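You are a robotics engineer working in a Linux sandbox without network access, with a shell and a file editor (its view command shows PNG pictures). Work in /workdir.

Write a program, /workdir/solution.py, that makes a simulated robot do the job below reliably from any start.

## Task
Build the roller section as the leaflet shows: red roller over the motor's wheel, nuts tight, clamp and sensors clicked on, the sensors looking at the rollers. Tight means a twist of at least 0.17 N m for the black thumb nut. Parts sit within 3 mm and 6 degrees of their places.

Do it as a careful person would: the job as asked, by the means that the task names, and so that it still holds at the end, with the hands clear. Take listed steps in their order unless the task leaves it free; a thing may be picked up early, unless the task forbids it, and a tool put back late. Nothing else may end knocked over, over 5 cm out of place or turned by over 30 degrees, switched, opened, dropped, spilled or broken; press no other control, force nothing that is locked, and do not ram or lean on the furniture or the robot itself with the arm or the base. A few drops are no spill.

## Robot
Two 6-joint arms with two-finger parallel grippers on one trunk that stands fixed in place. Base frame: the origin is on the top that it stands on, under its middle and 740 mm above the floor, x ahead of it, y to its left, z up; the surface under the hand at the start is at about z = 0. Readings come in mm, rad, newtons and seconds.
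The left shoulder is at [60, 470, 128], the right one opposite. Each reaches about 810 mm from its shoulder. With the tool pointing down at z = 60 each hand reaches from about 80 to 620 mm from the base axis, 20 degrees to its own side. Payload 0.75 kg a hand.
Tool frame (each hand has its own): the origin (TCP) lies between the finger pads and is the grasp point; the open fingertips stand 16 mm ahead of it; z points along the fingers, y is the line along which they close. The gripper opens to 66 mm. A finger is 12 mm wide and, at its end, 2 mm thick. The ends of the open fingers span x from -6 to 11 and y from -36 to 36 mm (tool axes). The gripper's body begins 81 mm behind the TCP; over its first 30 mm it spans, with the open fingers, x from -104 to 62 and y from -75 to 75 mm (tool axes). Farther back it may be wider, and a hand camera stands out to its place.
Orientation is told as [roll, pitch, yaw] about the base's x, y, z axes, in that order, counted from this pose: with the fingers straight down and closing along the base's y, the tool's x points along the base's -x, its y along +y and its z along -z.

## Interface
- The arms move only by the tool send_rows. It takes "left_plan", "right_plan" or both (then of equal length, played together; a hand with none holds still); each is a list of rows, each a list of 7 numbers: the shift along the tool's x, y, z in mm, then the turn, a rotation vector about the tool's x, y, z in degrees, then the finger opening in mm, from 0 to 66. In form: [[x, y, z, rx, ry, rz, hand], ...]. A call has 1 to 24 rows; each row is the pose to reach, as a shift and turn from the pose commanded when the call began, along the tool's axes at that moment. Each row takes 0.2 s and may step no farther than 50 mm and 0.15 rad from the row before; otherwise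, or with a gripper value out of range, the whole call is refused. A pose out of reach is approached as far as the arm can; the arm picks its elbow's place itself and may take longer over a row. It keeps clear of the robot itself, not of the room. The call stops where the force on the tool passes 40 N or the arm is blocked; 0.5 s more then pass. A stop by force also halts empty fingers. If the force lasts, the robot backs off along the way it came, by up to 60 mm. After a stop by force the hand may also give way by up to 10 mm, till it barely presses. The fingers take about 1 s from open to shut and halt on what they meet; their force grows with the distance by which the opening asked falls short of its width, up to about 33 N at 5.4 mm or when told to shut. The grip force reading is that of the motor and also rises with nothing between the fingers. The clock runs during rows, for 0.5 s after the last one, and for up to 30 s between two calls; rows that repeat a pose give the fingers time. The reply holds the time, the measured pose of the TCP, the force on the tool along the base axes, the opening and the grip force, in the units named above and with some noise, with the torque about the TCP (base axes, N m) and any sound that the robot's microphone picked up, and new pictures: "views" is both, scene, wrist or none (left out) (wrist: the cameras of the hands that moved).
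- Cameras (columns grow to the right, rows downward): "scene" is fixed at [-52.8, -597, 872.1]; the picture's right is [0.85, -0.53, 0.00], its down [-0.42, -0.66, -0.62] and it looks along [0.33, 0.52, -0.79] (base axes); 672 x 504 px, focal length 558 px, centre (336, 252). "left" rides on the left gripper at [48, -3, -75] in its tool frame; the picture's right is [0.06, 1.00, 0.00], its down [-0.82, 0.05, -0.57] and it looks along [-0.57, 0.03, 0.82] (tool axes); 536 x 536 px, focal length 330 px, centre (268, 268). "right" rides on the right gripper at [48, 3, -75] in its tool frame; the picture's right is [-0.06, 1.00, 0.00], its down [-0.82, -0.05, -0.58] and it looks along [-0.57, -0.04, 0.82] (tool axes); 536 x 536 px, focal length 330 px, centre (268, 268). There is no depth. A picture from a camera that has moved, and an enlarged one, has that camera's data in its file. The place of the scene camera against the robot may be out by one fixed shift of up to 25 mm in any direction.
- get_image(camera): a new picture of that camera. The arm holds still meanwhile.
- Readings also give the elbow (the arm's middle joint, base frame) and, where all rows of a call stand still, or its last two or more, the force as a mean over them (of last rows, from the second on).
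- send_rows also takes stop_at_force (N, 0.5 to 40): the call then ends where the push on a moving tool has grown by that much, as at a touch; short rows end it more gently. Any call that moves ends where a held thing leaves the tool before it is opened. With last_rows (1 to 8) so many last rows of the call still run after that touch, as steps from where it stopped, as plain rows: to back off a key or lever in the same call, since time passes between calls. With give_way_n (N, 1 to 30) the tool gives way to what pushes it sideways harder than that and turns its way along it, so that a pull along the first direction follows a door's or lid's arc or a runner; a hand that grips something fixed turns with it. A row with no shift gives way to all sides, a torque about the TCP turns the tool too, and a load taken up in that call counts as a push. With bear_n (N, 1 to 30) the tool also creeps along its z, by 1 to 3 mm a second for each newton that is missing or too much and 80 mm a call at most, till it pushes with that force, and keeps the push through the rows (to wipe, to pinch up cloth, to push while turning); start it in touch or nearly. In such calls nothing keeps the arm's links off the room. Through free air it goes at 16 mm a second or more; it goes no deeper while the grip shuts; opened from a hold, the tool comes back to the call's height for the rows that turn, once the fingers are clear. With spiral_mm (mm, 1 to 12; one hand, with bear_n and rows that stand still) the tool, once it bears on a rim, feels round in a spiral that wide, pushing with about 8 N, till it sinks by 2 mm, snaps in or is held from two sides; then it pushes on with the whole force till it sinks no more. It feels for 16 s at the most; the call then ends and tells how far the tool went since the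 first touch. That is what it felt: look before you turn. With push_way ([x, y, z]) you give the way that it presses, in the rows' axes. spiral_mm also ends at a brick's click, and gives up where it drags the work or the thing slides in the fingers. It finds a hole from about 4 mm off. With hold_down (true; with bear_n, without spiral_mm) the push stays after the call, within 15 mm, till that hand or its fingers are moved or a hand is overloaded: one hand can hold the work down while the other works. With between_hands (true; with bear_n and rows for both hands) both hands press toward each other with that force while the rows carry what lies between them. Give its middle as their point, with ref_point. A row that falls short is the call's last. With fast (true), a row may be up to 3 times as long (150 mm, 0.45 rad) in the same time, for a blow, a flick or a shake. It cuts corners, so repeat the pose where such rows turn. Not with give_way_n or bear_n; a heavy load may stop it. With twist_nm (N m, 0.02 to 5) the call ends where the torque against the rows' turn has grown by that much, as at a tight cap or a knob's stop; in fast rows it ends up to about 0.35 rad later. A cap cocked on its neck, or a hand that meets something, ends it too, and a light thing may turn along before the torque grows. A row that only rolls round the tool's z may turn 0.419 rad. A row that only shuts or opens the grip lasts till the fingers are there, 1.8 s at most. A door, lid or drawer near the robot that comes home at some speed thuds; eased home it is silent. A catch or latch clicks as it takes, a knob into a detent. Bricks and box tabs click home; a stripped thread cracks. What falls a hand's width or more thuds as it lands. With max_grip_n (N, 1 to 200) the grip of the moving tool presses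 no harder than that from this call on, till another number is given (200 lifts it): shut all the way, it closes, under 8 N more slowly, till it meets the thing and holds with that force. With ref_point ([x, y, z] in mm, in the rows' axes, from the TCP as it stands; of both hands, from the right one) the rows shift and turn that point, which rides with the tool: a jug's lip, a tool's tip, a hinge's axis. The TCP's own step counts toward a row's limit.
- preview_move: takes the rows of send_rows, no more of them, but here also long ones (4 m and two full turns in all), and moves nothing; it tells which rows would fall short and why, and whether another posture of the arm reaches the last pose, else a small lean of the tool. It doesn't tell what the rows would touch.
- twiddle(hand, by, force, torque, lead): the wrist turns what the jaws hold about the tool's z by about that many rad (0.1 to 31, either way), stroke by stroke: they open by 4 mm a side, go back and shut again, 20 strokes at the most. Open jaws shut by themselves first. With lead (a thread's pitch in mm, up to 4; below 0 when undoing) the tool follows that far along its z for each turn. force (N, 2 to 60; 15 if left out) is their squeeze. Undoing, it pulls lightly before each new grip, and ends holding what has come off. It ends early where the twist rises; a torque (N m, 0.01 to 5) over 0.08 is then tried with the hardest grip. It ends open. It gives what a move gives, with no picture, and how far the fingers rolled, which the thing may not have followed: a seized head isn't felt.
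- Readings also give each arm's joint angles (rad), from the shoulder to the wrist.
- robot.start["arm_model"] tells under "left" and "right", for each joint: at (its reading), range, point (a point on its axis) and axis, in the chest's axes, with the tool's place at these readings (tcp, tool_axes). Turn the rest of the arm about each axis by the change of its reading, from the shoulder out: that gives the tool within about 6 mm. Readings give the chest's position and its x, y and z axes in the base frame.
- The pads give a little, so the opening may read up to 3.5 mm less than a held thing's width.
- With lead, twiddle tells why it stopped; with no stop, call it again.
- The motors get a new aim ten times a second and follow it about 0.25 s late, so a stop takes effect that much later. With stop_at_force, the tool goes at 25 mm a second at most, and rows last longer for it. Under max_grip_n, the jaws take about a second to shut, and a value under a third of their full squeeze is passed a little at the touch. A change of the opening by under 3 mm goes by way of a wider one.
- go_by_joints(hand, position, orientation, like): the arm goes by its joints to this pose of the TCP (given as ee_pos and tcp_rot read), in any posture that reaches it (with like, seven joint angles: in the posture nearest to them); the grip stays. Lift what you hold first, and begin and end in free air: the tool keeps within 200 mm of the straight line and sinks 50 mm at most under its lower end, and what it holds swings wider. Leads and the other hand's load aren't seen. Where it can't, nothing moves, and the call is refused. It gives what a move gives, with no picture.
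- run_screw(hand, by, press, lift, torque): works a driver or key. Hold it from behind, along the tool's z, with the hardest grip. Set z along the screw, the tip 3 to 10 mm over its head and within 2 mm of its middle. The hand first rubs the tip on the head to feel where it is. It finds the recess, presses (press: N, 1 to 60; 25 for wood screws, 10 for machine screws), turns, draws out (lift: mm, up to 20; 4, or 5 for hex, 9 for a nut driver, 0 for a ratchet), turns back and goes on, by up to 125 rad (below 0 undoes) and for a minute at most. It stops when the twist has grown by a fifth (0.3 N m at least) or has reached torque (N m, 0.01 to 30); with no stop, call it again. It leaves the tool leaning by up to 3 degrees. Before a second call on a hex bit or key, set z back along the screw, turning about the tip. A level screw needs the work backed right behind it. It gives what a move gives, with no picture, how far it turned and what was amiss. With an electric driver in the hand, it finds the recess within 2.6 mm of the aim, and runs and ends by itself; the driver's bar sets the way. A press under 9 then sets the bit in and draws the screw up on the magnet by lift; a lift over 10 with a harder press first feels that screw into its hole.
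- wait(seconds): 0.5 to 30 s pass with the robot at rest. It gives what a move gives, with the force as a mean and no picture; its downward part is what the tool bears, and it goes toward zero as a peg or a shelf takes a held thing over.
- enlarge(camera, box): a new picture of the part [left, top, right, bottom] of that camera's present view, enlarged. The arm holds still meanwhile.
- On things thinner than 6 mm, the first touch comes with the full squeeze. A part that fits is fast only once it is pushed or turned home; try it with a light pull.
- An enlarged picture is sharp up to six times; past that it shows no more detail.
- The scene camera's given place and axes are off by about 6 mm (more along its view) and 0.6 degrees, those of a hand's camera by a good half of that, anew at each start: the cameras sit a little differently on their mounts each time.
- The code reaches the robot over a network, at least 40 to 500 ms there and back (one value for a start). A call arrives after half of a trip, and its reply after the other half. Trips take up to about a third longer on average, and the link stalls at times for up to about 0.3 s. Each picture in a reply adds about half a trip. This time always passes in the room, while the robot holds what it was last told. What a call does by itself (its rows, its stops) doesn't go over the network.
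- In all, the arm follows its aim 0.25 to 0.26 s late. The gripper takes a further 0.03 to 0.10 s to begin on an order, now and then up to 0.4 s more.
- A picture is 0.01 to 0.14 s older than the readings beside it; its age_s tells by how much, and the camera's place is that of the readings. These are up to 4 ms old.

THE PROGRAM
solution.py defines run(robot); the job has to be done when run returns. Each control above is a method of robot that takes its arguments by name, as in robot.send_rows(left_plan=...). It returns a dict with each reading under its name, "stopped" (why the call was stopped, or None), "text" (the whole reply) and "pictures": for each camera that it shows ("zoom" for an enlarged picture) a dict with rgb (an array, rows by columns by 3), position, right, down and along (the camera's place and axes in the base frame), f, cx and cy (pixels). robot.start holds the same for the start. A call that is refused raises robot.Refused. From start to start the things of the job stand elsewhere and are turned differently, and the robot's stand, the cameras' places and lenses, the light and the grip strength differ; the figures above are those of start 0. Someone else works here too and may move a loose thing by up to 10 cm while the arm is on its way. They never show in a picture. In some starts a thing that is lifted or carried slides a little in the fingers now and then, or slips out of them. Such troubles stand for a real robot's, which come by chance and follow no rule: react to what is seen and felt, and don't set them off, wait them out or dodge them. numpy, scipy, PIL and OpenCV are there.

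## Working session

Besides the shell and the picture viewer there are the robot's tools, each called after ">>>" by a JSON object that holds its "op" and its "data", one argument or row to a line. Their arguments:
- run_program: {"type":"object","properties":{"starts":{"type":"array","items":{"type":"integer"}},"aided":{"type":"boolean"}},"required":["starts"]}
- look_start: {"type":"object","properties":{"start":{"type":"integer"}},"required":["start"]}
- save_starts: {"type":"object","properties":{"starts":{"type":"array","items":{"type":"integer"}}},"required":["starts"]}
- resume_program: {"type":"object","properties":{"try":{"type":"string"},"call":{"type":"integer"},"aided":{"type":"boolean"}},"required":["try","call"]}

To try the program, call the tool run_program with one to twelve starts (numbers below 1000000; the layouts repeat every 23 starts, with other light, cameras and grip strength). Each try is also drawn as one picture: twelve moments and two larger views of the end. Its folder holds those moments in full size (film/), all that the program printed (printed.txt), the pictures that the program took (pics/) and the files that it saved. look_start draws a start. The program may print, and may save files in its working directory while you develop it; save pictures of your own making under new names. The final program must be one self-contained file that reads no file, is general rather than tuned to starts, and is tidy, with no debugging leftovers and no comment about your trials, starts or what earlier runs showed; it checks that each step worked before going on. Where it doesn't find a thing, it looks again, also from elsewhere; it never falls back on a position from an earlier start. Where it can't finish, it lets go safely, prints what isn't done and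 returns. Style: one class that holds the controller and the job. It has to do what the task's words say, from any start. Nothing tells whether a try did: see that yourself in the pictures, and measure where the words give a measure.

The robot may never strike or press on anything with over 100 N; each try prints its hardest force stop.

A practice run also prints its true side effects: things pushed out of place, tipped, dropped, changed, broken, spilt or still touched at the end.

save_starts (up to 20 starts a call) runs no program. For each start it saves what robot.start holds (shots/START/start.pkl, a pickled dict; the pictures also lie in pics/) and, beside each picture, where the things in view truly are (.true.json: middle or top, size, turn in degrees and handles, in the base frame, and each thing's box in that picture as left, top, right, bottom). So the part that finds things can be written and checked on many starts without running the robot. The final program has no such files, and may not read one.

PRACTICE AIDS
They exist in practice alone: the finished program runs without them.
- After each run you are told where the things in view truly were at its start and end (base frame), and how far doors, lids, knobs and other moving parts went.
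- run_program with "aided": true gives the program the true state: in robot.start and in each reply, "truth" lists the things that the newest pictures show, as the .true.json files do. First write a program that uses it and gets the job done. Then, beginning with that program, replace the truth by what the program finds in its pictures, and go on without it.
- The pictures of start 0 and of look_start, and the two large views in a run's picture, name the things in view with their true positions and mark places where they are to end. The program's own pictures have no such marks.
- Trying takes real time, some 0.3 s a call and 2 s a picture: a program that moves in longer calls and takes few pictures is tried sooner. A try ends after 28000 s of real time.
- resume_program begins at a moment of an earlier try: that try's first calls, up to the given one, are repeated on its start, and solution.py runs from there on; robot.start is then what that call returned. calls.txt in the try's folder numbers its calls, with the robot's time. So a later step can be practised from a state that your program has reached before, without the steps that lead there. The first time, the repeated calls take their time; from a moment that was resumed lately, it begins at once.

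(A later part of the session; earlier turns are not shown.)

```bash
cd /workdir/src; cat b_vision.py bb_spot.py c1_belief.py
```

```text
# ------------------------------------------------------------------------------------- pictures
def as_picture(raw):
    rgb = np.asarray(raw["rgb"])
    axes = Rotation.from_matrix(np.array([raw["right"], raw["down"], raw["along"]], float).T).as_matrix()
    return Bag(f=float(raw["f"]), centre=np.array([raw["cx"], raw["cy"]], float), size=np.array(rgb.shape[1::-1]),
               soft=cv2.GaussianBlur(rgb.astype(np.float32), (0, 0), 0.7), told=pose(raw["position"], axes))


def project(picture, points):
    """Pixel places of points that are given in camera axes."""
    return picture.f * points[..., :2] / np.maximum(points[..., 2:], 1e-3) + picture.centre


def rays(picture, pixels):
    pixels = np.asarray(pixels, float)
    return np.concatenate([(pixels - picture.centre) / picture.f, np.ones(pixels.shape[:-1] + (1,))], -1)


def pierce(s, origin, directions):
    """Where rays enter and leave a solid, and the normal where they enter."""
    if s.radius is None:
        slope = directions @ s.planes[:, :3].T
        t = -(s.planes[:, :3] @ origin + s.planes[:, 3]) / np.where(np.abs(slope) < 1e-9, 1e-9, slope)
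        enter = np.where(slope < -1e-9, t, -1e9)
        return enter.max(1), np.where(slope >= -1e-9, t, 1e9).min(1), s.planes[enter.argmax(1), :3]
    start = origin - s.a
    h, slope = start @ s.axis, directions @ s.axis + 1e-12
    o, d = start - h * s.axis, directions - slope[:, None] * s.axis
    a, b = (d * d).sum(1) + 1e-12, d @ o
    square = b * b - a * (o @ o - s.radius ** 2)
    root = np.sqrt(np.maximum(square, 0))
    side, ends = (-b - root) / a, np.array([-h / slope, (length(s.b - s.a) - h) / slope])
    face = np.where((side > ends.min(0))[:, None], (o + side[:, None] * d) / s.radius,
                    -np.sign(slope)[:, None] * s.axis)
    return np.maximum(side, ends.min(0)), np.where(square > 0, np.minimum((-b + root) / a, ends.max(0)), -1e9), face


def trace(scene, picture, pixels):
    """What each pixel's ray meets first: depth, paint, number of the solid, and surface normal."""
    directions = rays(picture, pixels)
    n = len(directions)
    depth, paint, solid, normal = np.full(n, 1e6), np.zeros(n, int), np.full(n, -1), np.zeros((n, 3))
    number = -1
    for model, T in scene:
        origin, local = inv(T)[:3, 3], directions @ T[:3, :3]
        for s in model.solids:
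            number += 1
            seen = put(T, s.corners)
            if seen[:, 2].max() < 1:
                continue
            i = np.arange(n)
            if seen[:, 2].min() > 1:
                uv = project(picture, seen)
                (u0, v0), (u1, v1), (u, v) = uv.min(0) - 2, uv.max(0) + 2, pixels.T
                i = np.flatnonzero((u > u0) & (u < u1) & (v > v0) & (v < v1))
            if len(i):
                near, far, face = pierce(s, origin, local[i])
                hit = (near < far) & (near > 0) & (near < depth[i])
                i = i[hit]
                depth[i], paint[i], solid[i], normal[i] = near[hit], s.paint, number, face[hit] @ T[:3, :3].T
    return depth, paint, solid, normal


def outline_rows(model, eye):
    """The edge points of a model, and those on the sides of its rods as seen from the eye.

    A thick steel rod mirrors what is beside it, so its sides are faint and get fewer points.
    """
    rows = [model.rows]
    for k, s in enumerate(model.solids):
        if s.radius is None:
            continue
        off = eye - s.a - ((eye - s.a) @ s.axis) * s.axis
        n = int(round(length(s.b - s.a)) * (1 if s.paint == PAINT["steel"] and s.radius > 5 else 2)) - 1
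        if length(off) < 1.2 * s.radius or n < 2:
            continue
        cos, serial = s.radius / length(off), np.arange(n)[:, None]
        for side in (-1, 1):
            out = cos * unit(off) + side * np.sqrt(1 - cos * cos) * np.cross(s.axis, unit(off))
            points = s.a + s.radius * out + (serial + 1) / (n + 1) * (s.b - s.a)
            rows.append(np.hstack([c + np.zeros((n, 1)) for c in (points, s.axis, out, out, k, serial - n // 2, 0)]))
    return np.vstack(rows)


def rounded(rows, eye):
    """Where edge points appear, given that the edges are rounded off."""
    points, ways, a, b = (rows[:, k:k + 3] for k in (0, 3, 6, 9))
    view = points - eye
    out = unit(np.cross(ways, view))
    out *= np.sign((out * (a + b)).sum(1))[:, None]
    crease = ((a * view).sum(1) * (b * view).sum(1) > 0)[:, None]
    return points + rows[:, 14:] * (np.where(crease, unit(a + b), out) - (a + b) / (1.001 + (a * b).sum(1))[:, None])


def visible_edges(picture, model, T, others, gap=5.0):
    """Points on the model's edges that this picture should show, with the paints on both sides."""
    eye = inv(T)[:3, 3]
    rows = outline_rows(model, eye)
    seen = put(T, rows[:, :3])
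    uv = project(picture, seen)
    along = project(picture, seen + 0.5 * rows[:, 3:6] @ T[:3, :3].T) - uv
    every = np.maximum(1, np.round(gap / (length(along) + 1e-6)))
    facing = np.minimum(*(((rows[:, :3] - eye) * rows[:, k:k + 3]).sum(1) for k in (6, 9))) < 0.5
    inside = (seen[:, 2] > 15) & (uv > 4).all(1) & (uv < picture.size - 4).all(1)
    i = np.flatnonzero(inside & facing & (rows[:, 13] % every == 0))
    far, across = seen[i, 2], unit(along[i]) @ np.array([[0, 1.0], [-1, 0]])
    probes = uv[i] + np.array([-2.5, -0.4, 0.4, 2.5])[:, None, None] * across
    hits = trace([(model, T)] + list(others), picture, probes.reshape(-1, 2))
    depth, paint, solid, normal = (a.reshape((4, len(i)) + a.shape[1:]) for a in hits)
    own = (solid[1:3] == rows[i, 12]).any(0)
    front = depth[1:3].min(0) > far - 1.5 - 8 * far / picture.f
    bent = (normal[1] * normal[2]).sum(1) < 0.6
    clear = (paint[0] == paint[1]) & (paint[2] == paint[3]) & (paint != PAINT["hidden"]).all(0)
    k = own & front & clear & ((paint[1] != paint[2]) | bent)
    points = rounded(rows[i[k]], eye)
    mine = (solid[1:3, k] >= 0) & (solid[1:3, k] < len(model.solids))
    return Bag(points=points, uv=project(picture, put(T, points)), across=across[k], before=paint[1][k],
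               after=paint[2][k], outward=1.0 * mine[0] - mine[1], index=i[k])


def find_edges(picture, e, reach):
    """Within each point's reach along its normal: where the best edges of the expected colours lie, and how good."""
    offsets = np.arange(-reach.max() - 3, reach.max() + 4, dtype=np.float32)
    along = e.across @ np.array([[0, 1.0], [-1, 0]])
    grid = (e.uv - 0.5)[:, None] + offsets[:, None] * e.across[:, None]
    line = sum(cv2.remap(picture.soft, (grid + t * along[:, None]).astype(np.float32), None, cv2.INTER_LINEAR,
                         borderMode=cv2.BORDER_REPLICATE) for t in (-1.5, 0, 1.5)) / 3
    slope = length((line[:, 2:] - line[:, :-2]) @ OPPONENT.T)
    left, middle, right = slope[:, 1:-3], slope[:, 2:-2], slope[:, 3:-1]
    peak = (middle >= left) & (middle > right)
    place = offsets[3:-3] + np.where(peak, 0.5 * (left - right) / np.minimum(left - 2 * middle + right, -1e-6), 0)
    tint, weights = np.log(line + 12) @ OPPONENT.T, np.array([0.25, 1, 1])
    change = tint[:, 5:-1] + tint[:, 6:] - tint[:, 1:-5] - tint[:, :-6]
    expected = (TINT[e.after] - TINT[e.before]) * weights
    agree = (unit(change * weights) * unit(expected)[:, None]).sum(2)
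    sure = np.clip(length(expected) / 0.17, 0, 1)[:, None]
    match = sure * (0.05 + 0.95 * np.clip(agree, 0, 1) ** 2) + (1 - sure) * 0.5 * unit(change)[..., 0] ** 2
    glare, vivid = line.min(2) > 200, length(TINT[:, None, 1:]) > 0.2
    match = np.maximum(match, 0.4 * (glare[:, 1:-5] & vivid[e.before] | glare[:, 5:-1] & vivid[e.after]))
    middle = middle * (np.abs(offsets[3:-3]) <= reach[:, None])
    strength = (middle / (line[:, 3:-3].mean(2) + 40)) ** 2
    standing = 0.4 + 0.6 * middle / (middle.max(1, keepdims=True) + 1e-6)
    quality = peak * match * standing * strength / (strength + 0.06 ** 2)
    best = np.argsort(-quality, axis=1)[:, :5]
    e.offset, e.quality, e.sure = np.take_along_axis(place, best, 1), np.take_along_axis(quality, best, 1), sure[:, 0]


def gather(picture, model, T, others, cov, most):
    """Edge candidates, searched as far as the covariance asks for. A seventh slope lets the outline swell."""
    e = visible_edges(picture, model, T, others)
    if len(e.uv) < 3:
        return None
    seen = put(T, e.points)
    scale = picture.f / seen[:, 2:]
    pull = np.c_[e.across, -(e.across * seen[:, :2]).sum(1) / seen[:, 2]] * scale @ T[:3, :3]
    e.slopes = np.c_[pull, np.cross(e.points, pull), e.outward[:, None] * np.hypot(0.25, 0.1 * scale)]
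    e.blur = np.hypot(0.5, 0.1 * scale[:, 0])
    doubt = np.sqrt(((e.slopes @ cov) * e.slopes).sum(1))
    find_edges(picture, e, np.clip(2.5 * np.maximum(doubt, np.percentile(doubt, 80)) + 3, 4, most).astype(int))
    return e


def settle(e, steps, lean, information, widths):
    """Robust least squares from several starting steps at once, with a shrinking tolerance."""
    outer = (e.slopes[:, :, None] * e.slopes[:, None]).reshape(-1, 49)
    worth = min(1.0, 60 / len(e.blur))
    for width in widths:
        tolerance = np.hypot(e.blur, width)
        miss = e.offset - (steps @ e.slopes.T)[..., None]
        belief = e.quality * np.exp(-0.5 * (miss / tolerance[:, None]) ** 2)
        total = belief.sum(2)
        weight = worth * total / (total + 0.15) / tolerance ** 2
        miss = (belief * miss).sum(2) / (total + 1e-9)
        normal = (weight @ outer).reshape(-1, 7, 7)
        pull = (weight * miss) @ e.slopes - (steps + lean) @ information
        steps = steps + np.linalg.solve(normal + information, pull[..., None])[..., 0]
    merit = worth * np.log(total + 0.15).sum(1) - 0.5 * (((steps + lean) @ information) * (steps + lean)).sum(1)
    k = merit.argmax()
    return steps[k], normal[k], total[k]


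def support(e, matches):
    """The share of the expected edges that were found. The few that fix a long part lengthwise count extra."""
    found = np.minimum(matches / 0.25, 1)
    share = found @ e.sure / (e.sure.sum() + 3)
    holds = e.sure[:, None] * np.minimum(np.abs(unit(e.slopes[:, :3])[:, :2]) / 0.3, 1) ** 2
    return 0.7 * share + 0.3 * ((found @ holds + 2 * share) / (holds.sum(0) + 2)).min()


def fit(picture, model, guess, cov, others=(), search=None):
    """The pose of a model in camera axes, from its edges and a guess with this covariance, which search narrows."""
    T, information = guess, block_diag(np.linalg.inv(cov), 1)
    doubt = np.linalg.inv(information if search is None else information + block_diag(np.linalg.inv(search), 0))
    draws = np.random.default_rng(0).standard_normal((40, 7))
    result = Bag(T=guess, cov=cov, support=0.0, count=0, slopes=np.zeros((1, 6)))
    for most, tries, rounds in ((40, 40, 9), (14, 8, 6), (6, 0, 2)):
        e = gather(picture, model, T, others, doubt, most)
        if e is None:
            break
        wide = np.sqrt(np.median(((e.slopes @ doubt) * e.slopes).sum(1)))
        starts = np.vstack([np.zeros(7), draws[:tries] @ np.linalg.cholesky(doubt).T])
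        widths = np.r_[np.geomspace(np.clip(0.6 * wide, 0.6, 10), 0.5, rounds), 0, 0, 0]
        move, normal, total = settle(e, starts, np.r_[six(inv(guess) @ T), 0], information, widths)
        T, after = T @ step(move[:6]), np.linalg.inv(normal + information)
        doubt = doubt * 0.06 + after
        result = Bag(T=T, cov=after[:6, :6], support=support(e, total), count=e.sure.sum(), slopes=e.slopes[:, :6])
    return result


def likeness(picture):
    """For each paint, how well each pixel of the halved picture matches it (0 to 1). The mat is the reference."""
    tint = np.log(cv2.resize(picture.soft, None, fx=0.5, fy=0.5, interpolation=cv2.INTER_AREA) + 12) @ OPPONENT.T
    teal = length((tint - TINT[PAINT["mat"]])[..., 1:]) < 0.25
    if teal.mean() > 0.02:
        tint -= (np.median(tint[teal], 0) - TINT[PAINT["mat"]]) * (0.6, 0.2, 0.8)
    tint, cost = tint.astype(np.float32), []
    for bright, *colour in TINT:
        depth, hue = np.hypot(*colour), np.arctan2(colour[1], colour[0])
        lighter = tint[..., 0] - bright
        deeper = tint[..., 1] * np.cos(hue) + tint[..., 2] * np.sin(hue) - depth * (1 + 0.4 * np.minimum(lighter, 0.3))
        aside = tint[..., 2] * np.cos(hue) - tint[..., 1] * np.sin(hue)
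        cost.append((lighter / 0.38) ** 2 + (deeper / (0.05 + 0.2 * depth)) ** 2 + (aside / (0.05 + 0.04 * depth)) ** 2)
    cost = np.array(cost, np.float32)
    return np.exp(-(cost - np.minimum(cost.min(0), 9)) / 4)


def draw(canvas, outlines, values):
    for uv, value in zip(outlines, values):
        corners = np.round(16 * np.clip(uv - 0.5, -4e3, 4e3)).astype(np.int32)
        cv2.fillConvexPoly(canvas, cv2.convexHull(corners), value, shift=4)
    return canvas


def on_level(picture, camera, pixel, height):
    """The point at this height that a pixel shows."""
    ray = camera[:3, :3] @ rays(picture, pixel)
    return camera[:3, 3] + ray * (height - camera[2, 3]) / min(ray[2], -1e-3)


def uncovered(picture, scene):
    """The pixels of the halved picture that none of these things cover."""
    seen = [put(T, s.corners) for model, T in scene for s in model.solids if s.paint != PAINT["tray"]]
    outlines = [project(picture, np.c_[c[:, :2], np.maximum(c[:, 2], 4)]) / 2 for c in seen if c[:, 2].max() > 4]
    return cv2.erode(draw(np.ones(picture.size[::-1] // 2, np.uint8), outlines, itertools.repeat(0)), np.ones((3, 3)))


def in_sight(picture, model, T, others):
    """The share of a model that the picture shows, with these other things about."""
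    seen = put(T, model.rows[::max(1, len(model.rows) // 150), :3])
    uv = project(picture, seen)
    inside = (seen[:, 2] > 15) & (uv > 0).all(1) & (uv < picture.size).all(1)
    return (trace(others, picture, uv[inside])[0] > seen[inside, 2] - 6).sum() / len(seen)


def match_outline(picture, camera, free, kind, pixel, lies):
    """Of these ways to lie near a pixel, the one whose coloured outline matches best: its score, pose and pixel."""
    model, view = kind.model, inv(camera)
    middle = (model.corners.min(0) + model.corners.max(0)) / 2
    size = length(np.ptp(model.corners, axis=0)) * picture.f
    size /= put(view, on_level(picture, camera, pixel, put(lies[0], middle)[2]))[2]
    scale = min(1.0, 56 / size)
    half = int(0.6 * size * scale) + 4
    room = half + int(0.35 * size * scale) + 2
    crop = np.array([[2 * scale, 0, 0], [0, 2 * scale, 0]]) + np.outer(room - 0.5 - (pixel - 1) * scale, (0, 0, 1))
    cut = lambda image: cv2.warpAffine(cv2.blur(image, (max(1, round(0.5 / scale)),) * 2), crop, (2 * room, 2 * room))
    maps = {p: cut((2 * picture.likeness[p] - 1) * free) for p in {s.paint for s in model.solids}}
    around = cut(picture.likeness[kind.paint] * free)
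    best = -np.inf, None, None
    for lie in lies:
        centre = put(lie, middle)
        T = pose(on_level(picture, camera, pixel, centre[2]) - centre) @ lie
        solids = sorted(model.solids, key=lambda s: put(T, s.corners)[:, 2].max())
        outlines = [(project(picture, put(view @ T, s.corners)) - pixel) * scale + half for s in solids]
        drawn = draw(np.zeros((2 * half, 2 * half), np.uint8), outlines, [s.paint for s in solids])
        inside = (drawn > 0).astype(np.float32)
        ring = cv2.dilate(inside, np.ones((7, 7))) - cv2.dilate(inside, np.ones((3, 3)))
        score = sum(cv2.matchTemplate(image, (drawn == p).astype(np.float32), cv2.TM_CCORR) for p, image in maps.items())
        score = score / (inside.sum() + 1) - cv2.matchTemplate(around, ring, cv2.TM_CCORR) / (ring.sum() + 1)
        _, top, _, at = cv2.minMaxLoc(score)
        if top > best[0]:
            found = pixel + (np.array(at) - (room - half)) / scale
            best = top, pose(on_level(picture, camera, found, centre[2]) - centre) @ lie, found
    return best


def spot(picture, camera, scene, kind):
    """Rough poses of the things of this kind in a picture, the likeliest first; scene is what is known already."""
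    if not hasattr(picture, "likeness"):
        picture.likeness = likeness(picture)
    free = uncovered(picture, scene)
    patch = np.sort(np.ptp(np.vstack([s.corners for s in kind.model.solids if s.paint == kind.paint]), axis=0))
    extent = np.sort(np.ptp(kind.model.corners, axis=0))
    blobs = ((picture.likeness[kind.paint] * free) > 0.55).astype(np.uint8)
    _, _, stats, centres = cv2.connectedComponentsWithStats(cv2.morphologyEx(blobs, cv2.MORPH_CLOSE, np.ones((3, 3))))
    yaw_step = min(15.0, 60 * extent[0] / extent[2] + 1)
    found = []
    for area, pixel in zip(stats[1:, 4], 2 * centres[1:] + 1):
        at = on_level(picture, camera, pixel, kind.rests[0] + 10)
        area *= (2 * put(inv(camera), at)[2] / picture.f) ** 2
        if not (on_table(at) and 0.08 * patch[1] * patch[2] < area < 3 * extent[1] * extent[2]):
            continue
        for rest in kind.rests:
            lies = [flat(0, 0, rest, yaw) for yaw in np.arange(0, kind.period, yaw_step)]
            score, T, near = match_outline(picture, camera, free, kind, pixel, lies)
            if score > -0.1:
                lies = [flat(0, 0, rest, yaw_of(T) + k * yaw_step / 2) for k in (-2, -1, 0, 1, 2)]
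                found.append(match_outline(picture, camera, free, kind, near, lies)[:2])
    return [T for score, T in sorted(found, key=lambda hit: -hit[0]) if score > 0]


def on_table(at):
    return 40 < at[0] < 720 and abs(at[1]) < 640


# ------------------------------------------------------------------------------------------ job
STIFFNESS = np.array([43.0, 265.0, 227.0, 10.0, 37.0, 10.4])  # N m/rad of each joint's servo
SAG = np.array([0.0, 2.45, 1.9, 10.0, 3.0, 0.0]) * 1e-3  # rad per N m of weight
FRICTION = np.array([2.2, 10.0, 6.6, 2.5, 3.0, 2.9]) * 1e-3  # rad that an aim must lead for the joint to move
SCATTER = np.array([1.1, 1.2, 2.2, 1.8, 2.0, 1.8]) * 1e-3  # rad by which a small move misses
DRAG_COV = np.array([np.diag([f / 2, f / 4]) ** 2 for f in FRICTION])  # of the middle and the size of that lead
SLACK = spread(0.6, 0.15)  # what the arm's model leaves unexplained
SLIP = spread((4, 0.7, 4), (2, 10, 2))  # how a part may slide in the fingers
GRIP = spread(0.3, (1.0, 1.0, 0.5))  # how a part may settle in the fingers as it is lifted
WIDE, PLAY, GAP = 66.0, 12.0, 3.5  # the widest opening, that to spare around a part, the height of the last look
STROKE, TIGHT = np.radians(92), 0.23  # how far a nut is turned at a time, and the twist (N m) that it has to take
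TRIES = 7
NUDGES = [(0, 0), (0, 0), (0.7, 0), (-0.7, 0), (0, 0.6), (0, -0.6), (0, 0), (1.4, 0), (-1.4, 0),
          (0.8, 0.8), (-0.8, -0.8), (0.8, -0.8), (-0.8, 0.8)]  # where to feel for a seat, along the tool's x and y
PLACES = [(460, 210, 0), (530, 400, 0), (350, 350, 0), (200, 300, 0), (290, 250, 90), (290, 420, 30), (420, 330, 60),
          (600, 330, 0), (170, 200, 60), (170, 40, 0), (450, 60, 0), (420, 500, 0)]  # where to look: x, y and yaw


class RollerSection:
    """The controller and the job. A step that fails raises RuntimeError."""

    def __init__(self, robot):
        self.robot = robot
        self.cov, self.nodes = np.zeros((0, 0)), []
        self.arms = [self.new_arm(side) for side in ("left", "right")]
        self.plate = self.new_node(np.eye(4), SLACK, name="plate", kind=PLATE, known=False)
        self.parts = [self.new_node(np.eye(4), SLACK, name=name, kind=kind, known=False, astray=False, seat=None,
                                    homes=[]) for name, kind in KINDS.items() for _ in range(kind.count)]
        self.clicked, self.mishaps, self.done = False, [], 0
        self.read(robot.start)

    # ------------------------------------------------------------ what is believed
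    def new_node(self, T, cov, parent=None, **more):
        """A pose in the filter, told in its parent's axes."""
        node = Bag(T=T, parent=parent, span=slice(len(self.cov), len(self.cov) + len(cov)), **more)
        self.cov = block_diag(self.cov, cov)
        self.nodes.append(node)
        return node

    def new_arm(self, side):
        start = self.robot.start
        arm = Bag(side=side, sign=1 if side == "left" else -1, chain=read_chain(start, side), q=None, aim=None,
                  opening=WIDE, held=None, grasp=None, parked=False)
        arm.foot, arm.drag, arm.drag_cov = arm.chain.point[0] * (1, 1, 0), np.zeros((6, 2)), DRAG_COV.copy()
        arm.mount = inv(self.tool_reading(start, side)) @ as_picture(start["pictures"][side]).told
        errors = np.r_[np.radians([0.7, 0.7, 0.7, 2, 2, 2.5]), [0.004] * 6, np.radians([0.05, 0.2, 0.5, 0.5])]
        arm.wrist = self.new_node(None, np.diag(errors ** 2), arm=arm, errors=np.zeros(len(errors)))
        arm.tool = self.new_node(np.eye(4), SLACK, arm.wrist)
        arm.camera = self.new_node(arm.mount, spread((2.6, 2.6, 5), 0.22), arm.tool)
        return arm

    def bend(self, arm, q):
        """How the true joint angles depend on the arm's error terms."""
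        return np.c_[np.eye(6), np.diag(q - arm.chain.at), np.diag(weight_torques(arm.chain, q))[:, 1:5]]

    def slopes(self, node):
        """A node's pose in the base frame, and its Jacobian by the filter's state."""
        G = np.zeros((6, len(self.cov)))
        if node is None:
            return np.eye(4), G
        if node.T is None:
            bend = self.bend(node.arm, node.arm.q)
            T, J, _ = forward(node.arm.chain, node.arm.q + bend @ node.errors)
            G[:, node.span] = adjoint(pose(turn=T[:3, :3].T)) @ J @ bend
            return T, G
        T, G = self.slopes(node.parent)
        G = adjoint(inv(node.T)) @ G
        G[:, node.span] += np.eye(6)
        return T @ node.T, G

    def where(self, node):
        return self.slopes(node)[0]

    def relative(self, node, viewer):
        """A node's pose in another's axes, with its Jacobian."""
        (A, GA), (B, GB) = self.slopes(viewer), self.slopes(node)
        T = inv(A) @ B
        return T, GB - adjoint(inv(T)) @ GA

    def loosen(self, node, cov):
        self.cov[node.span, node.span] += cov

    def restart(self, node, parent, T, cov):
        """Forgets what was believed about a node."""
        node.parent, node.T = parent, T
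        self.cov[node.span] = self.cov[:, node.span] = 0
        self.loosen(node, cov)

    def attach(self, node, parent):
        """From now on the node moves with this parent."""
        A = np.eye(len(self.cov))
        node.T, A[node.span] = self.relative(node, parent)
        node.parent, self.cov = parent, A @ self.cov @ A.T

    def things(self):
        return [node for node in [self.plate] + self.parts if node.known]

    def loose(self, name=None):
        """The known parts that lie about."""
        return [part for part in self.parts if part.known and part.parent is None and name in (None, part.name)]

    def scene(self, arm, but=None):
        """The fingers and the known things, in the axes of the arm's camera. Rollers lie on a dark tray."""
        view = inv(self.where(arm.camera))
        others = [node for node in self.things() if node is not but]
        scene = [(fingers(round(arm.width * 2) / 2), inv(arm.camera.T))]
        scene += [(node.kind.model, view @ self.where(node)) for node in others]
        for node in others + [but]:
            if node and node.parent is None and ON_TRAY in node.kind.rests and -2 < node.T[2, 3] - ON_TRAY < 6:
                scene.append((TRAY, view @ flat(*node.T[:2, 3], 0, yaw_of(node.T @ turned(z=90)) - 90)))
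        return scene

    def measure(self, arm, picture, node, more=0.0, search=None):
        """Fits a node's model to a picture, where the filter expects it; more widens that expectation."""
        T, H = self.relative(node, arm.camera)
        if node is arm.tool:
            model, others = fingers(round(arm.width, 1), "black"), self.scene(arm)[1:]
        else:
            model, others = node.kind.model, self.scene(arm, node)
        S = H @ self.cov @ H.T + more + spread(0.02, 0.005)
        found = fit(picture, model, T, S, others, search)
        found.node, found.more, found.H, found.S, found.move = node, more, H, S, six(inv(T) @ found.T)
        return found

    def accept(self, found):
        """Takes a measurement into the filter."""
        self.loosen(found.node, found.more)
        gain = self.cov @ found.H.T @ np.linalg.inv(found.S)
        change = gain @ found.move
        self.cov -= gain @ (found.S - found.cov) @ gain.T
        self.cov = (self.cov + self.cov.T) / 2
        for node in self.nodes:
            if node.T is None:
                node.errors = node.errors + change[node.span]
            else:
                node.T = node.T @ step(change[node.span])

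    def observe(self, arm, picture, node, least=0.55, search=None):
        """Measures a node and, where the picture bears it out, takes that in."""
        found = self.measure(arm, picture, node, search=search)
        if found.support > least:
            self.accept(found)
        return found.support > least

    def follow(self, arm, picture, part, more):
        """Measures a part that should have stayed put but may have shifted, with this covariance. Returns its support."""
        firm, free = self.measure(arm, picture, part), self.measure(arm, picture, part, more)
        pixels = np.percentile(np.abs(free.slopes @ six(inv(firm.T) @ free.T)), 90)
        found = free if free.support > firm.support + (0.05 if pixels > 1.5 else 0.12) else firm
        if found.support > 0.3:
            self.accept(found)
        return found.support

    # ------------------------------------------------------------ readings and pictures
    @staticmethod
    def tool_reading(reply, side):
        return pose(reply[side + "_ee_pos"], Rotation.from_euler("xyz", reply[side + "_tcp_rot"]).as_matrix() @ TOOL_DOWN)

    def read(self, reply):
        """Takes in a reply's readings; the joint angles are sharpened by the tool's pose."""
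        self.reply = reply
        for sound in re.findall(r"snap|pop", str(reply.get("heard"))):
            self.clicked = sound == "snap"
        for arm in self.arms:
            q = np.array(reply[arm.side + "_joint angles"], float)[JOINTS]
            T, J, _ = forward(arm.chain, q)
            weights = np.r_[[1 / 0.07] * 3, [1 / 0.0006] * 3]
            rows = np.vstack([J * weights[:, None], np.eye(6) / 0.0005])
            miss = np.r_[between(T, self.tool_reading(reply, arm.side)) * weights, np.zeros(6)]
            self.arrive(arm, q + np.linalg.lstsq(rows, miss, rcond=None)[0])
            arm.width = float(reply[arm.side + "_width"])
        return reply

    def arrive(self, arm, q):
        """The farther an arm has gone, the less its local errors are known."""
        if arm.q is not None:
            gone = length((q - arm.q) * (1.5, 1.5, 0.7, 1, 0.7, 0.4))
            keep, span = np.exp(-gone / 0.8), arm.tool.span
            arm.tool.T = step(six(arm.tool.T) * keep)
            self.cov[span] *= keep
            self.cov[:, span] *= keep
            self.loosen(arm.tool, (1 - keep ** 2) * SLACK)
            arm.drag_cov += DRAG_COV * (0.004 + 0.24 * min(gone, 1))
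        arm.q = q

    def look(self, arm):
        """A new picture of the hand's camera, with fresh readings."""
        self.read(self.robot.send_rows(**{arm.side + "_plan": [[0, 0, 0, 0, 0, 0, arm.opening]]}, views="wrist"))
        return as_picture(self.reply["pictures"][arm.side])
```

```bash
cd /workdir/src; cat c2_move.py c3_find.py hook.py build.py
```

```text
    # ------------------------------------------------------------ moving
    def joints_for(self, arm, T, near=None):
        """The joint readings at which the tool truly has this pose, or None."""
        chain, goal, q = arm.chain, T @ inv(arm.tool.T), near
        if near is None:
            q = np.array([0.0, 0.2, 1.3, 0.0, 1.6, 0.0])
            heading = lambda P: np.arctan2(*(P[:2, 3] - chain.point[0, :2])[::-1])
            q[0] = (heading(goal) - heading(forward(chain, q)[0])) * chain.axis[0, 2]
            now, J, _ = forward(chain, q)
            q[ROLL] = between(now, goal)[3:] @ J[3:, ROLL]
        true = backward(chain, goal, q)
        if true is None:
            return None
        if near is None:
            true[ROLL] = wrap(true[ROLL], 2 * np.pi)
        q = true - arm.wrist.errors[:6]
        return true - self.bend(arm, q) @ arm.wrist.errors

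    def reaches(self, arm, T, elbow=0.6):
        """The joint readings for a pose that is well within reach, or None. The upper arm mustn't lean far back."""
        q = self.joints_for(arm, T)
        if q is not None and q[ELBOW] > elbow and q[SHOULDER] > -0.75:
            if (q > arm.chain.limits[:, 0] + 0.1).all() and (q < arm.chain.limits[:, 1] - 0.1).all():
                return q
        return None

    def foot_gap(self, arm, q, opening):
        """How far the fingers are from the zone round the arm's foot that the robot keeps them out of."""
        roots = [(x, s * (13 + opening / 2), -36.5) for x in (-12.5, 12.5) for s in (-1, 1)]
        points = put(forward(arm.chain, q)[0], roots) - arm.foot
        return np.hypot(length(points[:, :2]), np.maximum(points[:, 2] - 55, 0)).min() - 127

    def wall_gap(self, arm, q):
        """How far the top of the upper arm, which leans back for a near pose, is from the side wall."""
        _, J, points = forward(arm.chain, q)
        top = points[SHOULDER, 1] + 300 * np.sin(q[SHOULDER]) * np.cross(J[3:, SHOULDER], UP)[1]
        return self.plate.T[1, 3] + SIDE_WALL - 30 - top

    def keep_off(self):
        return [moved(s, flat(0, self.plate.T[1, 3])) for s in ROOM] + STANDS

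    def aim_for(self, arm, q, way=0.0):
        """The joint aims that hold the arm at q, or that bring it there against friction going this way."""
        return q - SAG * weight_torques(arm.chain, q) - arm.drag[:, 0] + way * (FRICTION + arm.drag[:, 1])

    def send(self, arm, aims, **options):
        """Plays joint aims as rows."""
        poses = [arm.aim]
        for aim in aims:
            last = poses[-1]
            change = six(inv(last) @ forward(arm.chain, aim)[0])
            n = int(max(length(change[:3]) / 48, length(change[3:]) / (0.42 if "fast" in options else 0.14))) + 1
            poses += [last @ step(change * k / n) for k in range(1, n + 1)]
        for k in range(1, len(poses), 20):
            rows = [six(inv(arm.aim) @ T) * np.r_[1, 1, 1, [180 / np.pi] * 3] for T in poses[k:k + 20]]
            plan = [[float(v) for v in row] + [arm.opening] for row in rows]
            self.read(self.robot.send_rows(**{arm.side + "_plan": plan}, **options))
            arm.aim, arm.parked = poses[k:k + 20][-1], False
            if self.reply["stopped"] or "out of reach" in self.reply["text"]:
                arm.aim = self.tool_reading(self.reply, arm.side)
                raise RuntimeError(f"the {arm.side} arm didn't get there: {self.reply['stopped'] or 'out of reach'}")

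    def jump(self, arm, q):
        """Goes to these joint readings by the robot's own path, which also makes the commanded pose known."""
        T = forward(arm.chain, self.aim_for(arm, q))[0]
        angles = Rotation.from_matrix(T[:3, :3] @ TOOL_DOWN).as_euler("xyz")
        self.read(self.robot.go_by_joints(hand=arm.side, position=T[:3, 3].tolist(), orientation=angles.tolist(),
                                          like=np.insert(q, 2, 0.0).tolist()))
        arm.aim = self.tool_reading(self.reply, arm.side) if self.reply["stopped"] else T

    def start_afresh(self, arm, lift):
        """Lifts the tool, makes sure of its commanded pose and forgets what was learned about the friction."""
        with contextlib.suppress(RuntimeError):
            self.move(arm, raised(self.where(arm.tool), lift), pace=10, free=False)
        arm.drag, arm.drag_cov = np.zeros((6, 2)), DRAG_COV.copy()
        self.jump(arm, arm.q)

    def drive(self, arm, path, free=True):
        """Leads the joints along a path and leaves them in the middle of their friction. In free air it learns it."""
        aims, way, last, begin = [], np.zeros(6), arm.q, arm.q
        for q in path:
            moves = np.abs(q - last) > 3e-4
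            way, last = np.where(moves, np.sign(q - last), way), np.where(moves, q, last)
            aims.append(self.aim_for(arm, q, way))
        self.send(arm, aims + [aims[-1]] * 2 + [self.aim_for(arm, path[-1])])
        for j in np.flatnonzero(way * free):
            slope, cov = np.array([1.0, -way[j]]), arm.drag_cov[j]
            noise = SCATTER[j] * (1 if abs(path[-1][j] - begin[j]) < 0.03 else 2)
            gain = cov @ slope / (slope @ cov @ slope + noise ** 2)
            arm.drag[j] += gain * np.clip(arm.q[j] - path[-1][j], -FRICTION[j] - noise, FRICTION[j] + noise)
            arm.drag[j, 1] = np.clip(arm.drag[j, 1], -0.6 * FRICTION[j], FRICTION[j])
            cov -= np.outer(gain, slope @ cov)

    def line(self, arm, q, A, B, pace):
        """Joint readings along the straight line from pose A, at q, to pose B, as near as reach and wall allow."""
        inward = unit((arm.chain.point[0] - B[:3, 3]) * (1, 1, 0))
        ends = (self.joints_for(arm, pose(inward * short) @ B) for short in range(0, 80, 8))
        end = next((end for end in ends if end is not None and end[ELBOW] > 0.35), None)
        if end is None:
            raise RuntimeError(f"the {arm.side} arm can't reach there")
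        turn = max(np.abs(end - q).max(), length(between(A, B)[3:]))
        n = int(1.3 * max(length(B[:3, 3] - A[:3, 3]) / pace, turn / 0.13)) + 2
        path, first, last = [], *(forward(arm.chain, at)[0] for at in (q, end))
        for t in np.arange(1, n + 1) / n:
            t -= 0.05 * np.sin(2 * np.pi * t)
            near = q + t * (end - q)
            T = pose(first[:3, 3] + t * (last[:3, 3] - first[:3, 3]), forward(arm.chain, near)[0][:3, :3])
            outward = unit((T[:3, 3] - arm.foot) * (1, 1, 0))
            tries = (backward(arm.chain, pose(outward * wide) @ T, near) for wide in range(0, 150, 3))
            path.append(next((at for at in tries if at is not None and self.wall_gap(arm, at) > 0), near))
        return path

    def move(self, arm, *goals, pace=35.0, free=True):
        """Takes the tool through these poses along straight lines."""
        path, A = [arm.q], self.where(arm.tool)
        for B in goals:
            path += self.line(arm, path[-1], A, B, pace)
            A = B
        self.drive(arm, path[1:], free)

    def servo(self, arm, goal, points=((0, 0, 0),), tolerance=0.4, gap=0.0):
        """Lines these points of the tool up with where they are at the goal, which a dip by the gap then reaches.

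        Small moves scatter, so it uses few joints and goes on till one comes out well.
        """
        arms = np.asarray(points, float) @ goal[:3, :3].T
        rows = [np.c_[np.eye(3), -skew(r)] / [[tolerance], [tolerance], [1.5]] / np.sqrt(len(arms)) for r in arms]
        rows = np.vstack(rows + [np.c_[np.zeros((3, 3)), np.eye(3) / np.radians(1.5)]])
        for count in range(20):
            J = forward(arm.chain, arm.q)[1]
            swing, height = J[:, SHOULDER] / J[2, SHOULDER], np.eye(6)[2]
            W = np.vstack([rows - np.outer(rows @ swing, height), height / 1.8])
            miss = W @ (between(self.where(arm.tool), goal) + gap * swing)
            if length(miss) < 1 + 0.04 * count + 0.2 * max(0, count - 12):
                return
            options = []
            for chosen in list(itertools.product((False, True), repeat=6))[1:]:
                j, change = np.flatnonzero(chosen), np.zeros(6)
                A = W @ J[:, j]
                change[j] = np.linalg.lstsq(A, miss, rcond=None)[0]
                options.append((length(A @ change[j] - miss) ** 2 + 0.5 * ((A * SCATTER[j]) ** 2).sum(), change))
            self.drive(arm, [arm.q + min(options, key=lambda option: option[0])[1]])
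        raise RuntimeError(f"the {arm.side} arm doesn't settle")

    def dip(self, arm, depth):
        """Lowers the tool by the shoulder alone, so that the other joints stay where they are."""
        change = -depth / forward(arm.chain, arm.q)[1][2, SHOULDER] * np.eye(6)[SHOULDER]
        self.drive(arm, [arm.q + change * t for t in (0.5, 1.0)], free=depth < 0)

    def bearing(self, arm, force):
        """The joint aims at which the tool, where it stands, pushes straight down with this force (N)."""
        lead = -force * forward(arm.chain, arm.q)[1][2] * 1e-3 / STIFFNESS
        return self.aim_for(arm, arm.q, np.clip(lead / FRICTION, -1, 1) * (np.arange(6) < 3)) + lead

    def press(self, arm, force):
        """Pushes down, then eases off to a light touch, slowly enough that the hand doesn't spring up."""
        self.send(arm, [self.bearing(arm, force * t) for t in (0.2, 0.4, 0.6, 0.8, 1, 1, 1)])
        self.send(arm, [self.bearing(arm, light) for light in np.linspace(force, 2, 7)[1:]])

    def roll(self, arm, angle, force=0.0):
        """Turns the upright tool clockwise, pushing down with this force. Returns the twist (N m) that it meets."""
        way = -np.sign(forward(arm.chain, arm.q)[1][5, ROLL])
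        aim = self.bearing(arm, force) + way * angle * np.eye(6)[ROLL]
        self.send(arm, [aim] * 2, fast=True)
        return way * (aim - self.aim_for(arm, arm.q))[ROLL] * STIFFNESS[ROLL]

    def set_fingers(self, arm, opening):
        arm.opening = float(opening)
        self.read(self.robot.send_rows(**{arm.side + "_plan": [[0, 0, 0, 0, 0, 0, arm.opening]]}))

    def relief(self):
        """The height of the known things on a 5 mm grid, widened by a margin."""
        things = [node for node in self.things() if all(node is not arm.held for arm in self.arms)]
        solids = [put(T, s.corners) for node in things for T in [self.where(node)] for s in node.kind.model.solids]
        solids.sort(key=lambda corners: corners[:, 2].max())
        heights = draw(np.zeros((300, 180), np.float32), [c[:, :2] / 5 + (10, 150) for c in solids],
                       [float(c[:, 2].max()) for c in solids])
        return cv2.dilate(heights, cv2.getStructuringElement(cv2.MORPH_ELLIPSE, (9, 9)))

    def headroom(self, arm, A, B):
        """The height at which the tool, with what it holds, clears everything between two poses."""
        points = np.array([(x, s * (max(arm.width, arm.opening) / 2 + y), z)
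                           for s in (-1, 0, 1) for x, y, z in ((3, 2, 16), (-12, 14, -15), (15, 14, -15))])
        if arm.held:
            points = np.vstack([points, put(arm.held.T, arm.held.kind.model.rows[::20, :3])])
        relief, need = self.relief(), 0.0
        q = self.joints_for(arm, A)
        poses = [A, B] + [forward(arm.chain, at)[0] for at in self.line(arm, arm.q if q is None else q, A, B, 20)]
        for T in poses:
            P = put(T, points)
            column, row = np.clip(P[:, :2] / 5 + (10, 150), 0, (179, 299)).astype(int).T
            floor = np.maximum(relief[row, column], 25 if arm.held else 60)
            need = max(need, (floor - P[:, 2]).max() + T[2, 3] + 16)
        return need

    def route(self, arm, goal):
        """Poses that lead up as far as needed, across, and down to the goal, keeping wide of the leaflet and the foot."""
        way = [self.where(arm.tool), goal]
        if length(way[0][:2, 3] - goal[:2, 3]) > 80:
            for T in way[:]:
                out = (T[:3, 3] - arm.foot) * (1, 1, 0)
                if T[0, 3] > 500 or length(out) < 190:
                    way.insert(-1, pose((440 - T[0, 3], 0, 0) if T[0, 3] > 500 else unit(out) * 215 - out) @ T)
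        height = max(self.headroom(arm, A, B) for A, B in zip(way, way[1:]))
        high = [raised(T, max(0, height - T[2, 3])) for T in way]
        return high[int(way[0][2, 3] > height - 3):-1] + high[-1:] * int(goal[2, 3] < height - 3) + [goal]

    def travel(self, arm, goal):
        """Takes an arm to the goal, with the other one out of its way."""
        for other in self.arms:
            if other is not arm:
                self.park(other)
        self.move(arm, *self.route(arm, goal))

    def park(self, arm):
        if not arm.parked:
            goal = flat(290, 400 * arm.sign, 190, -20 * arm.sign) @ pose(turn=TOOL_DOWN)
            self.move(arm, *self.route(arm, goal))
            arm.parked = True

    def view(self, arm, at, distance, yaw=0.0, pitches=(10, 0, -10, -20, -30), lean=0.0):
        """Takes the camera to where it has this point in the clear part of its picture; False if it can't."""
        ray = arm.camera.T[:3, :3] @ unit(np.array([0, -0.33, 1.0]))
        for pitch in pitches:
            R = (turned(z=yaw) @ turned(lean, pitch))[:3, :3] @ TOOL_DOWN
            T = pose(at - R @ (arm.camera.T[:3, 3] + distance * ray), R)
            q, hand = self.reaches(arm, T), put(T, hand_points(WIDE))
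            room = min(clearance(self.keep_off(), hand).min(), hand[:, 2].min())
            if q is not None and min(room, self.foot_gap(arm, q, WIDE), self.wall_gap(arm, q)) > 15:
                arm.opening = WIDE
                self.travel(arm, T)
                return True
        return False

    # ------------------------------------------------------------ finding things
    def see_fingers(self, arm, picture):
        """The fingers' edges tell where the camera sits on the hand."""
        return self.observe(arm, picture, arm.tool, 0.65)

    def find_plate(self):
        arm = self.arms[0]
        for at in ((300, 30, 0), (300, 130, 0), (300, -40, 0), (200, 30, 0), (400, 100, 0)):
            if not self.view(arm, np.array(at, float), 330, -10):
                continue
            picture = self.look(arm)
            for T in spot(picture, self.where(arm.camera), self.scene(arm), PLATE)[:3]:
                self.restart(self.plate, None, T, spread((60, 60, 0.1), (0.02, 0.02, 10)))
                if self.observe(arm, picture, self.plate, 0.75, spread(8, 3)):
                    self.plate.known = True
                    return
        raise RuntimeError("the plate wasn't found")

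    def calibrate(self, arm):
        """Looks at the plate from several sides, which shows the arm's errors."""
        good = 0
        for along, distance, yaw, pitch, lean in ((40, 300, 10, 0, 0), (90, 210, 25, -5, -15), (110, 190, 0, 15, 10),
                                                  (60, 200, 90, 0, 0), (80, 230, 120, -20, 0), (90, 190, -60, 0, 0),
                                                  (130, 170, -90, 0, 15), (20, 170, 10, 0, -15)):
            at = put(self.where(self.plate), (-arm.sign * along, 0, 0))
            if self.view(arm, at, distance, -arm.sign * yaw, (pitch, pitch - 10, pitch + 10), arm.sign * lean):
                picture = self.look(arm)
                if good in (0, 4):
                    self.see_fingers(arm, picture)
                good += self.observe(arm, picture, self.plate, 0.7)
        if good < 4:
            raise RuntimeError(f"the {arm.side} camera doesn't make out the plate")

    def lay(self, part, T):
        """Takes a part to lie loose at about this pose. One that has gone astray may lie on something, and askew."""
        along = np.hypot(4 + 6 * part.astray, np.ptp(part.kind.model.corners, axis=0)[:2] / 20)
        up, turn = (4, (5, 5, 12)) if part.astray else (0.3 + np.ptp(part.kind.rests) / 3, (0.2, 0.2, 5))
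        self.restart(part, None, T, spread((*along, up), turn))
        part.known = True

    def in_sight(self, arm, picture, part):
        T = self.relative(part, arm.camera)[0]
        return in_sight(picture, part.kind.model, T, self.scene(arm, part))

    def taken(self, kind, T):
        """Whether a part of this kind at this pose would be where a known one is."""
        points = put(T, kind.model.rows[::10, :3])
        return any((clearance(part.kind.model.solids, put(inv(self.where(part)), points)) < 3).mean() > 0.25
                   for part in self.parts if part.known)

    def over_plate(self, T):
        x, y, z = put(inv(self.plate.T), T[:3, 3])
        return abs(x) < 185 and -60 < y < 80 and z > -5

    def hunches(self, part):
        """Where a part may lie that its colour doesn't give away: on the tray, or on the plate where it was lost."""
        guesses = []
        if part.name == "steel roller":
            guesses += [flat(*red.T[:2, 3], ON_TRAY, yaw_of(red.T)) @ T for red in self.loose("red roller") for T in CRADLES]
        if part.astray:
            below = flat(*part.T[:2, 3], PLATE_TOP + part.kind.rests[-1], yaw_of(part.T))
            around = [flat(x, y) @ below for x in range(-40, 41, 20) for y in range(-40, 41, 20)]
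            guesses += [T for T in [part.T] + around if self.over_plate(T)]
        return guesses

    def try_out(self, arm, picture, part, T):
        """How well a picture bears out that a part lies at about this pose, and the pose that fits best."""
        trial = Bag(**vars(part))
        self.lay(trial, T)
        if self.taken(part.kind, T) or self.in_sight(arm, picture, trial) < 0.75:
            return 0.0, T
        found = self.measure(arm, picture, trial)
        seen = self.where(arm.camera) @ found.T
        return found.support * (found.count > 8), seen if part.astray else flat(*seen[:2, 3], T[2, 3], yaw_of(seen))

    def notice(self, arm, picture, names):
        """Adds the parts of these kinds that a picture shows and that aren't known yet."""
        for name in names:
            missing = [part for part in self.parts if part.name == name and not part.known]
            missing.sort(key=lambda part: part.astray)
            if missing:
                guesses = spot(picture, self.where(arm.camera), self.scene(arm), KINDS[name]) + self.hunches(missing[-1])
                fits = [self.try_out(arm, picture, missing[-1], T) for T in guesses]
                for support, T in sorted(fits, key=lambda found: -found[0]):
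                    if missing and support > 0.62 and not self.taken(KINDS[name], T):
                        self.lay(missing.pop(), T)

    def review(self, arm, picture):
        """Forgets the loose parts that a picture should show from near by but doesn't, and looks for them."""
        for part in self.loose():
            if self.relative(part, arm.camera)[0][2, 3] < 230 and self.in_sight(arm, picture, part) > 0.75:
                self.lay(part, part.T)
                part.known = self.observe(arm, picture, part, 0.48)
        self.notice(arm, picture, KINDS)

    def face(self, arm, picture, part):
        """Of the two ways round that a part may lie, takes the one that the picture bears out better."""
        lies, supports = [part.T, part.T @ turned(z=180)], []
        for T in lies:
            self.lay(part, T)
            supports.append(self.measure(arm, picture, part).support)
        self.lay(part, lies[np.argmax(supports)])

    def search(self, names, places):
        """Looks at one place after the other, until all parts of these kinds are known."""
        for x, y, yaw in places:
            if all(part.known for part in self.parts if part.name in names):
                break
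            arm = self.arms[int(y < 0)]
            if self.view(arm, np.array([x, y, 0.0]), 320, -arm.sign * yaw):
                picture = self.look(arm)
                self.observe(arm, picture, self.plate, 0.75)
                self.notice(arm, picture, names)

    def survey(self):
        for sign in (-1, 1):
            self.search(KINDS, [(x, sign * y, yaw) for x, y, yaw in PLACES[:4]])
        self.search(KINDS, [(x, sign * y, yaw) for sign in (1, -1) for x, y, yaw in PLACES[4:]])

import pickle, time, traceback, sys, copy
from PIL import Image
np.set_printoptions(suppress=True, linewidth=200, precision=2)
LOG = dict(drive=[], meas=[], pics=[], calls=[])
_f = open('dev.txt', 'w')
def say(*a):
    print(*a, file=_f, flush=True)
def s6(v): return '[' + ' '.join('%.2f' % x for x in v[:3]) + ' | ' + ' '.join('%.2f' % x for x in np.degrees(v[3:])) + ']'
class Spy:
    def __init__(s, robot): s._r = robot; s.start = robot.start; s.Refused = robot.Refused; s.n = 0; s.t = 0; s.raw = []
    def __getattr__(s, name):
        f = getattr(s._r, name)
        def g(**k):
            s.n += 1
            r = f(**k)
            s.t = r.get('t', s.t)
            for p in r.get('pictures', {}).values(): s.raw.append({a: b for a, b in p.items() if a != 'rgb'}); s.raw[-1]['n'] = s.n
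            LOG['calls'].append((s.n, name, k, {a: b for a, b in r.items() if a not in ('pictures', 'truth')}))
            t = r.get('text', '')
            extra = [l for l in t.split('\n') if l and 'joints allow' not in l and 'stops so far' not in l and not l.startswith(('t:', 'left_', 'right_', 'chest', 'picture', 'Picture'))]
            if (r.get('stopped') or extra): say('   #%d %s:' % (s.n, name), r.get('stopped'), ' / '.join(extra)[:400])
            return r
        return g
class Dev(RollerSection):
    def look(s, arm):
        p = super().look(arm)
        p.n = s.robot.n
        return p
    def measure(s, arm, pictures, node, *a, **k):
        f = super().measure(arm, pictures, node, *a, **k)
        name = 'fingers' if node is arm.tool else 'plate' if node is s.plate else node.name
        ns = [getattr(pictures, 'n', 0)]
        rec = dict(n=ns, side=arm.side, name=name, T=f.T, guess=f.T @ inv(step(f.move)), S=f.S, cov=f.cov, support=f.support, count=f.count, q=arm.q.copy(), width=arm.width,
                   camera=s.where(arm.camera), mount=arm.camera.T.copy(), held=arm.held.name if arm.held else None, taken=False, wide=np.any(f.more),
                   things=[(p.name, s.where(p), p.parent is s.plate, p is node) for p in s.parts if p.known], plate=s.where(s.plate))
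        f.rec = rec; LOG['meas'].append(rec)
        say('   pic', ns, arm.side[0], name, 'sup %.2f n %d' % (f.support, f.count), 'move', s6(f.move), 'sd', s6(np.sqrt(np.diag(f.cov))), 'wide' if np.any(f.more) else '')
        return f
    def accept(s, f):
        f.rec['taken'] = True
        super().accept(f)
    def drive(s, arm, path, free=True):
        q0, drag = arm.q.copy(), arm.drag.copy()
        try: super().drive(arm, path, free)
        finally: LOG['drive'].append(dict(n=s.robot.n, side=arm.side, q0=q0, path=np.array(path), q=arm.q.copy(), drag=drag, free=free, held=arm.held.name if arm.held else None))
    def servo(s, arm, goal, *a, **k):
        n, m0 = s.robot.n, between(s.where(arm.tool), goal)
        ok = super().servo(arm, goal, *a, **k)
        say('   #%d servo' % s.robot.n, s.robot.n - n, 'calls from', s6(m0), 'to', s6(between(s.where(arm.tool), goal)))
        return ok
    def mount(s, *a, **k):
        state = {a: b for a, b in vars(s).items() if a not in ('robot', 'reply')}
        first = not os.path.exists('state_%d.pkl' % s.done)
        if first: pickle.dump(state, open('state_%d.pkl' % s.done, 'wb'))
        say('==== step' if first else '==== again', s.done, a[0], 'call', s.robot.n)
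        try: super().mount(*a, **k)
        except Exception as e:
            say('  !!! mount', type(e).__name__, e); print('[%d %s]' % (s.done, str(e)[:28])); raise
    def set_fingers(s, arm, opening):
        super().set_fingers(arm, opening)
        if arm.held or arm.grasp.width != 24: say('   #%d fingers' % s.robot.n, opening, '->', arm.width, s.reply[arm.side + '_finger_force'])
    def roll(s, arm, angle, force=0.0):
        t = super().roll(arm, angle, force)
        if angle > 0: say('   #%d roll %.2f twist %.2f' % (s.robot.n, angle, t), 'tool', s6(six(inv(s.where(s.plate)) @ s.where(arm.tool)))[:22], 'w', arm.width)
        return t
    def sight(s, arm, guides):
        super().sight(arm, guides)
        say('   held in plate', s6(six(inv(s.where(s.plate)) @ s.where(arm.held))), 'F', s.reply[arm.side + '_ft_force'], 'w', arm.width)
    def pick(s, way):
        say('#%d t=%.0f cpu=%.0f pick' % (s.robot.n, s.robot.t, time.process_time()), way.arm.side, way.part.name, 'cost %.2f' % way.cost, s6(between(pose(turn=TOOL_DOWN), way.part.T @ way.turn @ way.grasp.T)), 'w', way.grasp.width, 'at', way.part.T[:3, 3], 'aside', way.aside, 'RELAY' if way.spot is not None else '')
        ok = super().pick(way)
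        say('   picked', ok)
        return ok
def _wrap(name):
    f = getattr(RollerSection, name)
    def g(s, *a, **k):
        words = [getattr(x, 'side', None) or getattr(x, 'name', None) or (x if isinstance(x, (str, int, float)) else '') for x in a]
        say('#%d t=%.0f cpu=%.0f %s' % (s.robot.n, s.robot.t, time.process_time(), name), *words)
        try: return f(s, *a, **k)
        except RuntimeError as e:
            say('  !! %s: %s' % (name, e)); raise
    setattr(Dev, name, g)
for _n in ('find_plate', 'calibrate', 'survey', 'insert', 'set_down', 'release', 'press', 'tighten', 'inspect', 'search', 'relays', 'recover', 'start_afresh', 'dip', 'fetch', 'push_home', 'withdraw'):
    if hasattr(RollerSection, _n): _wrap(_n)
exec(open('/workdir/src/experiments.py').read())
def run(robot):
    spy = Spy(robot)
    if len(DEV) > 1 and DEV[1].endswith('.pkl'):
        job = Dev.__new__(Dev); vars(job).update(pickle.load(open(DEV.pop(1), 'rb'))); job.robot = spy
        for p in job.parts: p.kind = KINDS[p.name]
        job.plate.kind = PLATE; job.reply = robot.start
    else: job = Dev(spy)
    try:
        globals()[DEV[0]](job, *DEV[1:]) if DEV else job.build()
    except Exception:
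        say(traceback.format_exc()); print(traceback.format_exc()[-300:])
    finally:
        for a in job.arms: say(a.side, 'errors', np.degrees(a.wrist.errors[:6]), a.wrist.errors[6:12] * 100, np.degrees(a.wrist.errors[12:]), 'mount', s6(six(inv(a.mount) @ a.camera.T)), 'drag', (a.drag.T * 1000).round(1).tolist())
        say('plate', s6(six(job.plate.T)))
        for p in job.parts: say(p.name, p.known, s6(six(job.where(p))), 'mounted ' + s6(six(inv(p.seat) @ p.T)) if p.seat is not None else '')
        say('calls', spy.n, 't', spy.t, 'cpu', time.process_time())
        LOG['raw'] = spy.raw; LOG['chains'] = {a.side: vars(a.chain) for a in job.arms}; LOG['mounts'] = {a.side: a.mount for a in job.arms}
        pickle.dump(LOG, open('log.pkl', 'wb'))
import sys
parts=['a_geometry.py','ab_models.py','b_vision.py','bb_spot.py','c1_belief.py','c2_move.py','c3_find.py','c4_job.py']
import os
src=''.join(open('/workdir/src/'+p).read() for p in parts if os.path.exists('/workdir/src/'+p))
open('/workdir/dev/sol.py','w').write(src)
if len(sys.argv)>1:
    mode=sys.argv[1]
    if mode=='final': open('/workdir/solution.py','w').write(src)
    else: open('/workdir/solution.py','w').write("import os\nos.environ['OMP_NUM_THREADS']='1';os.environ['OPENBLAS_NUM_THREADS']='1'\n"+src+'\n\nDEV='+repr(sys.argv[2:])+'\n'+open('/workdir/src/hook.py').read())
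```

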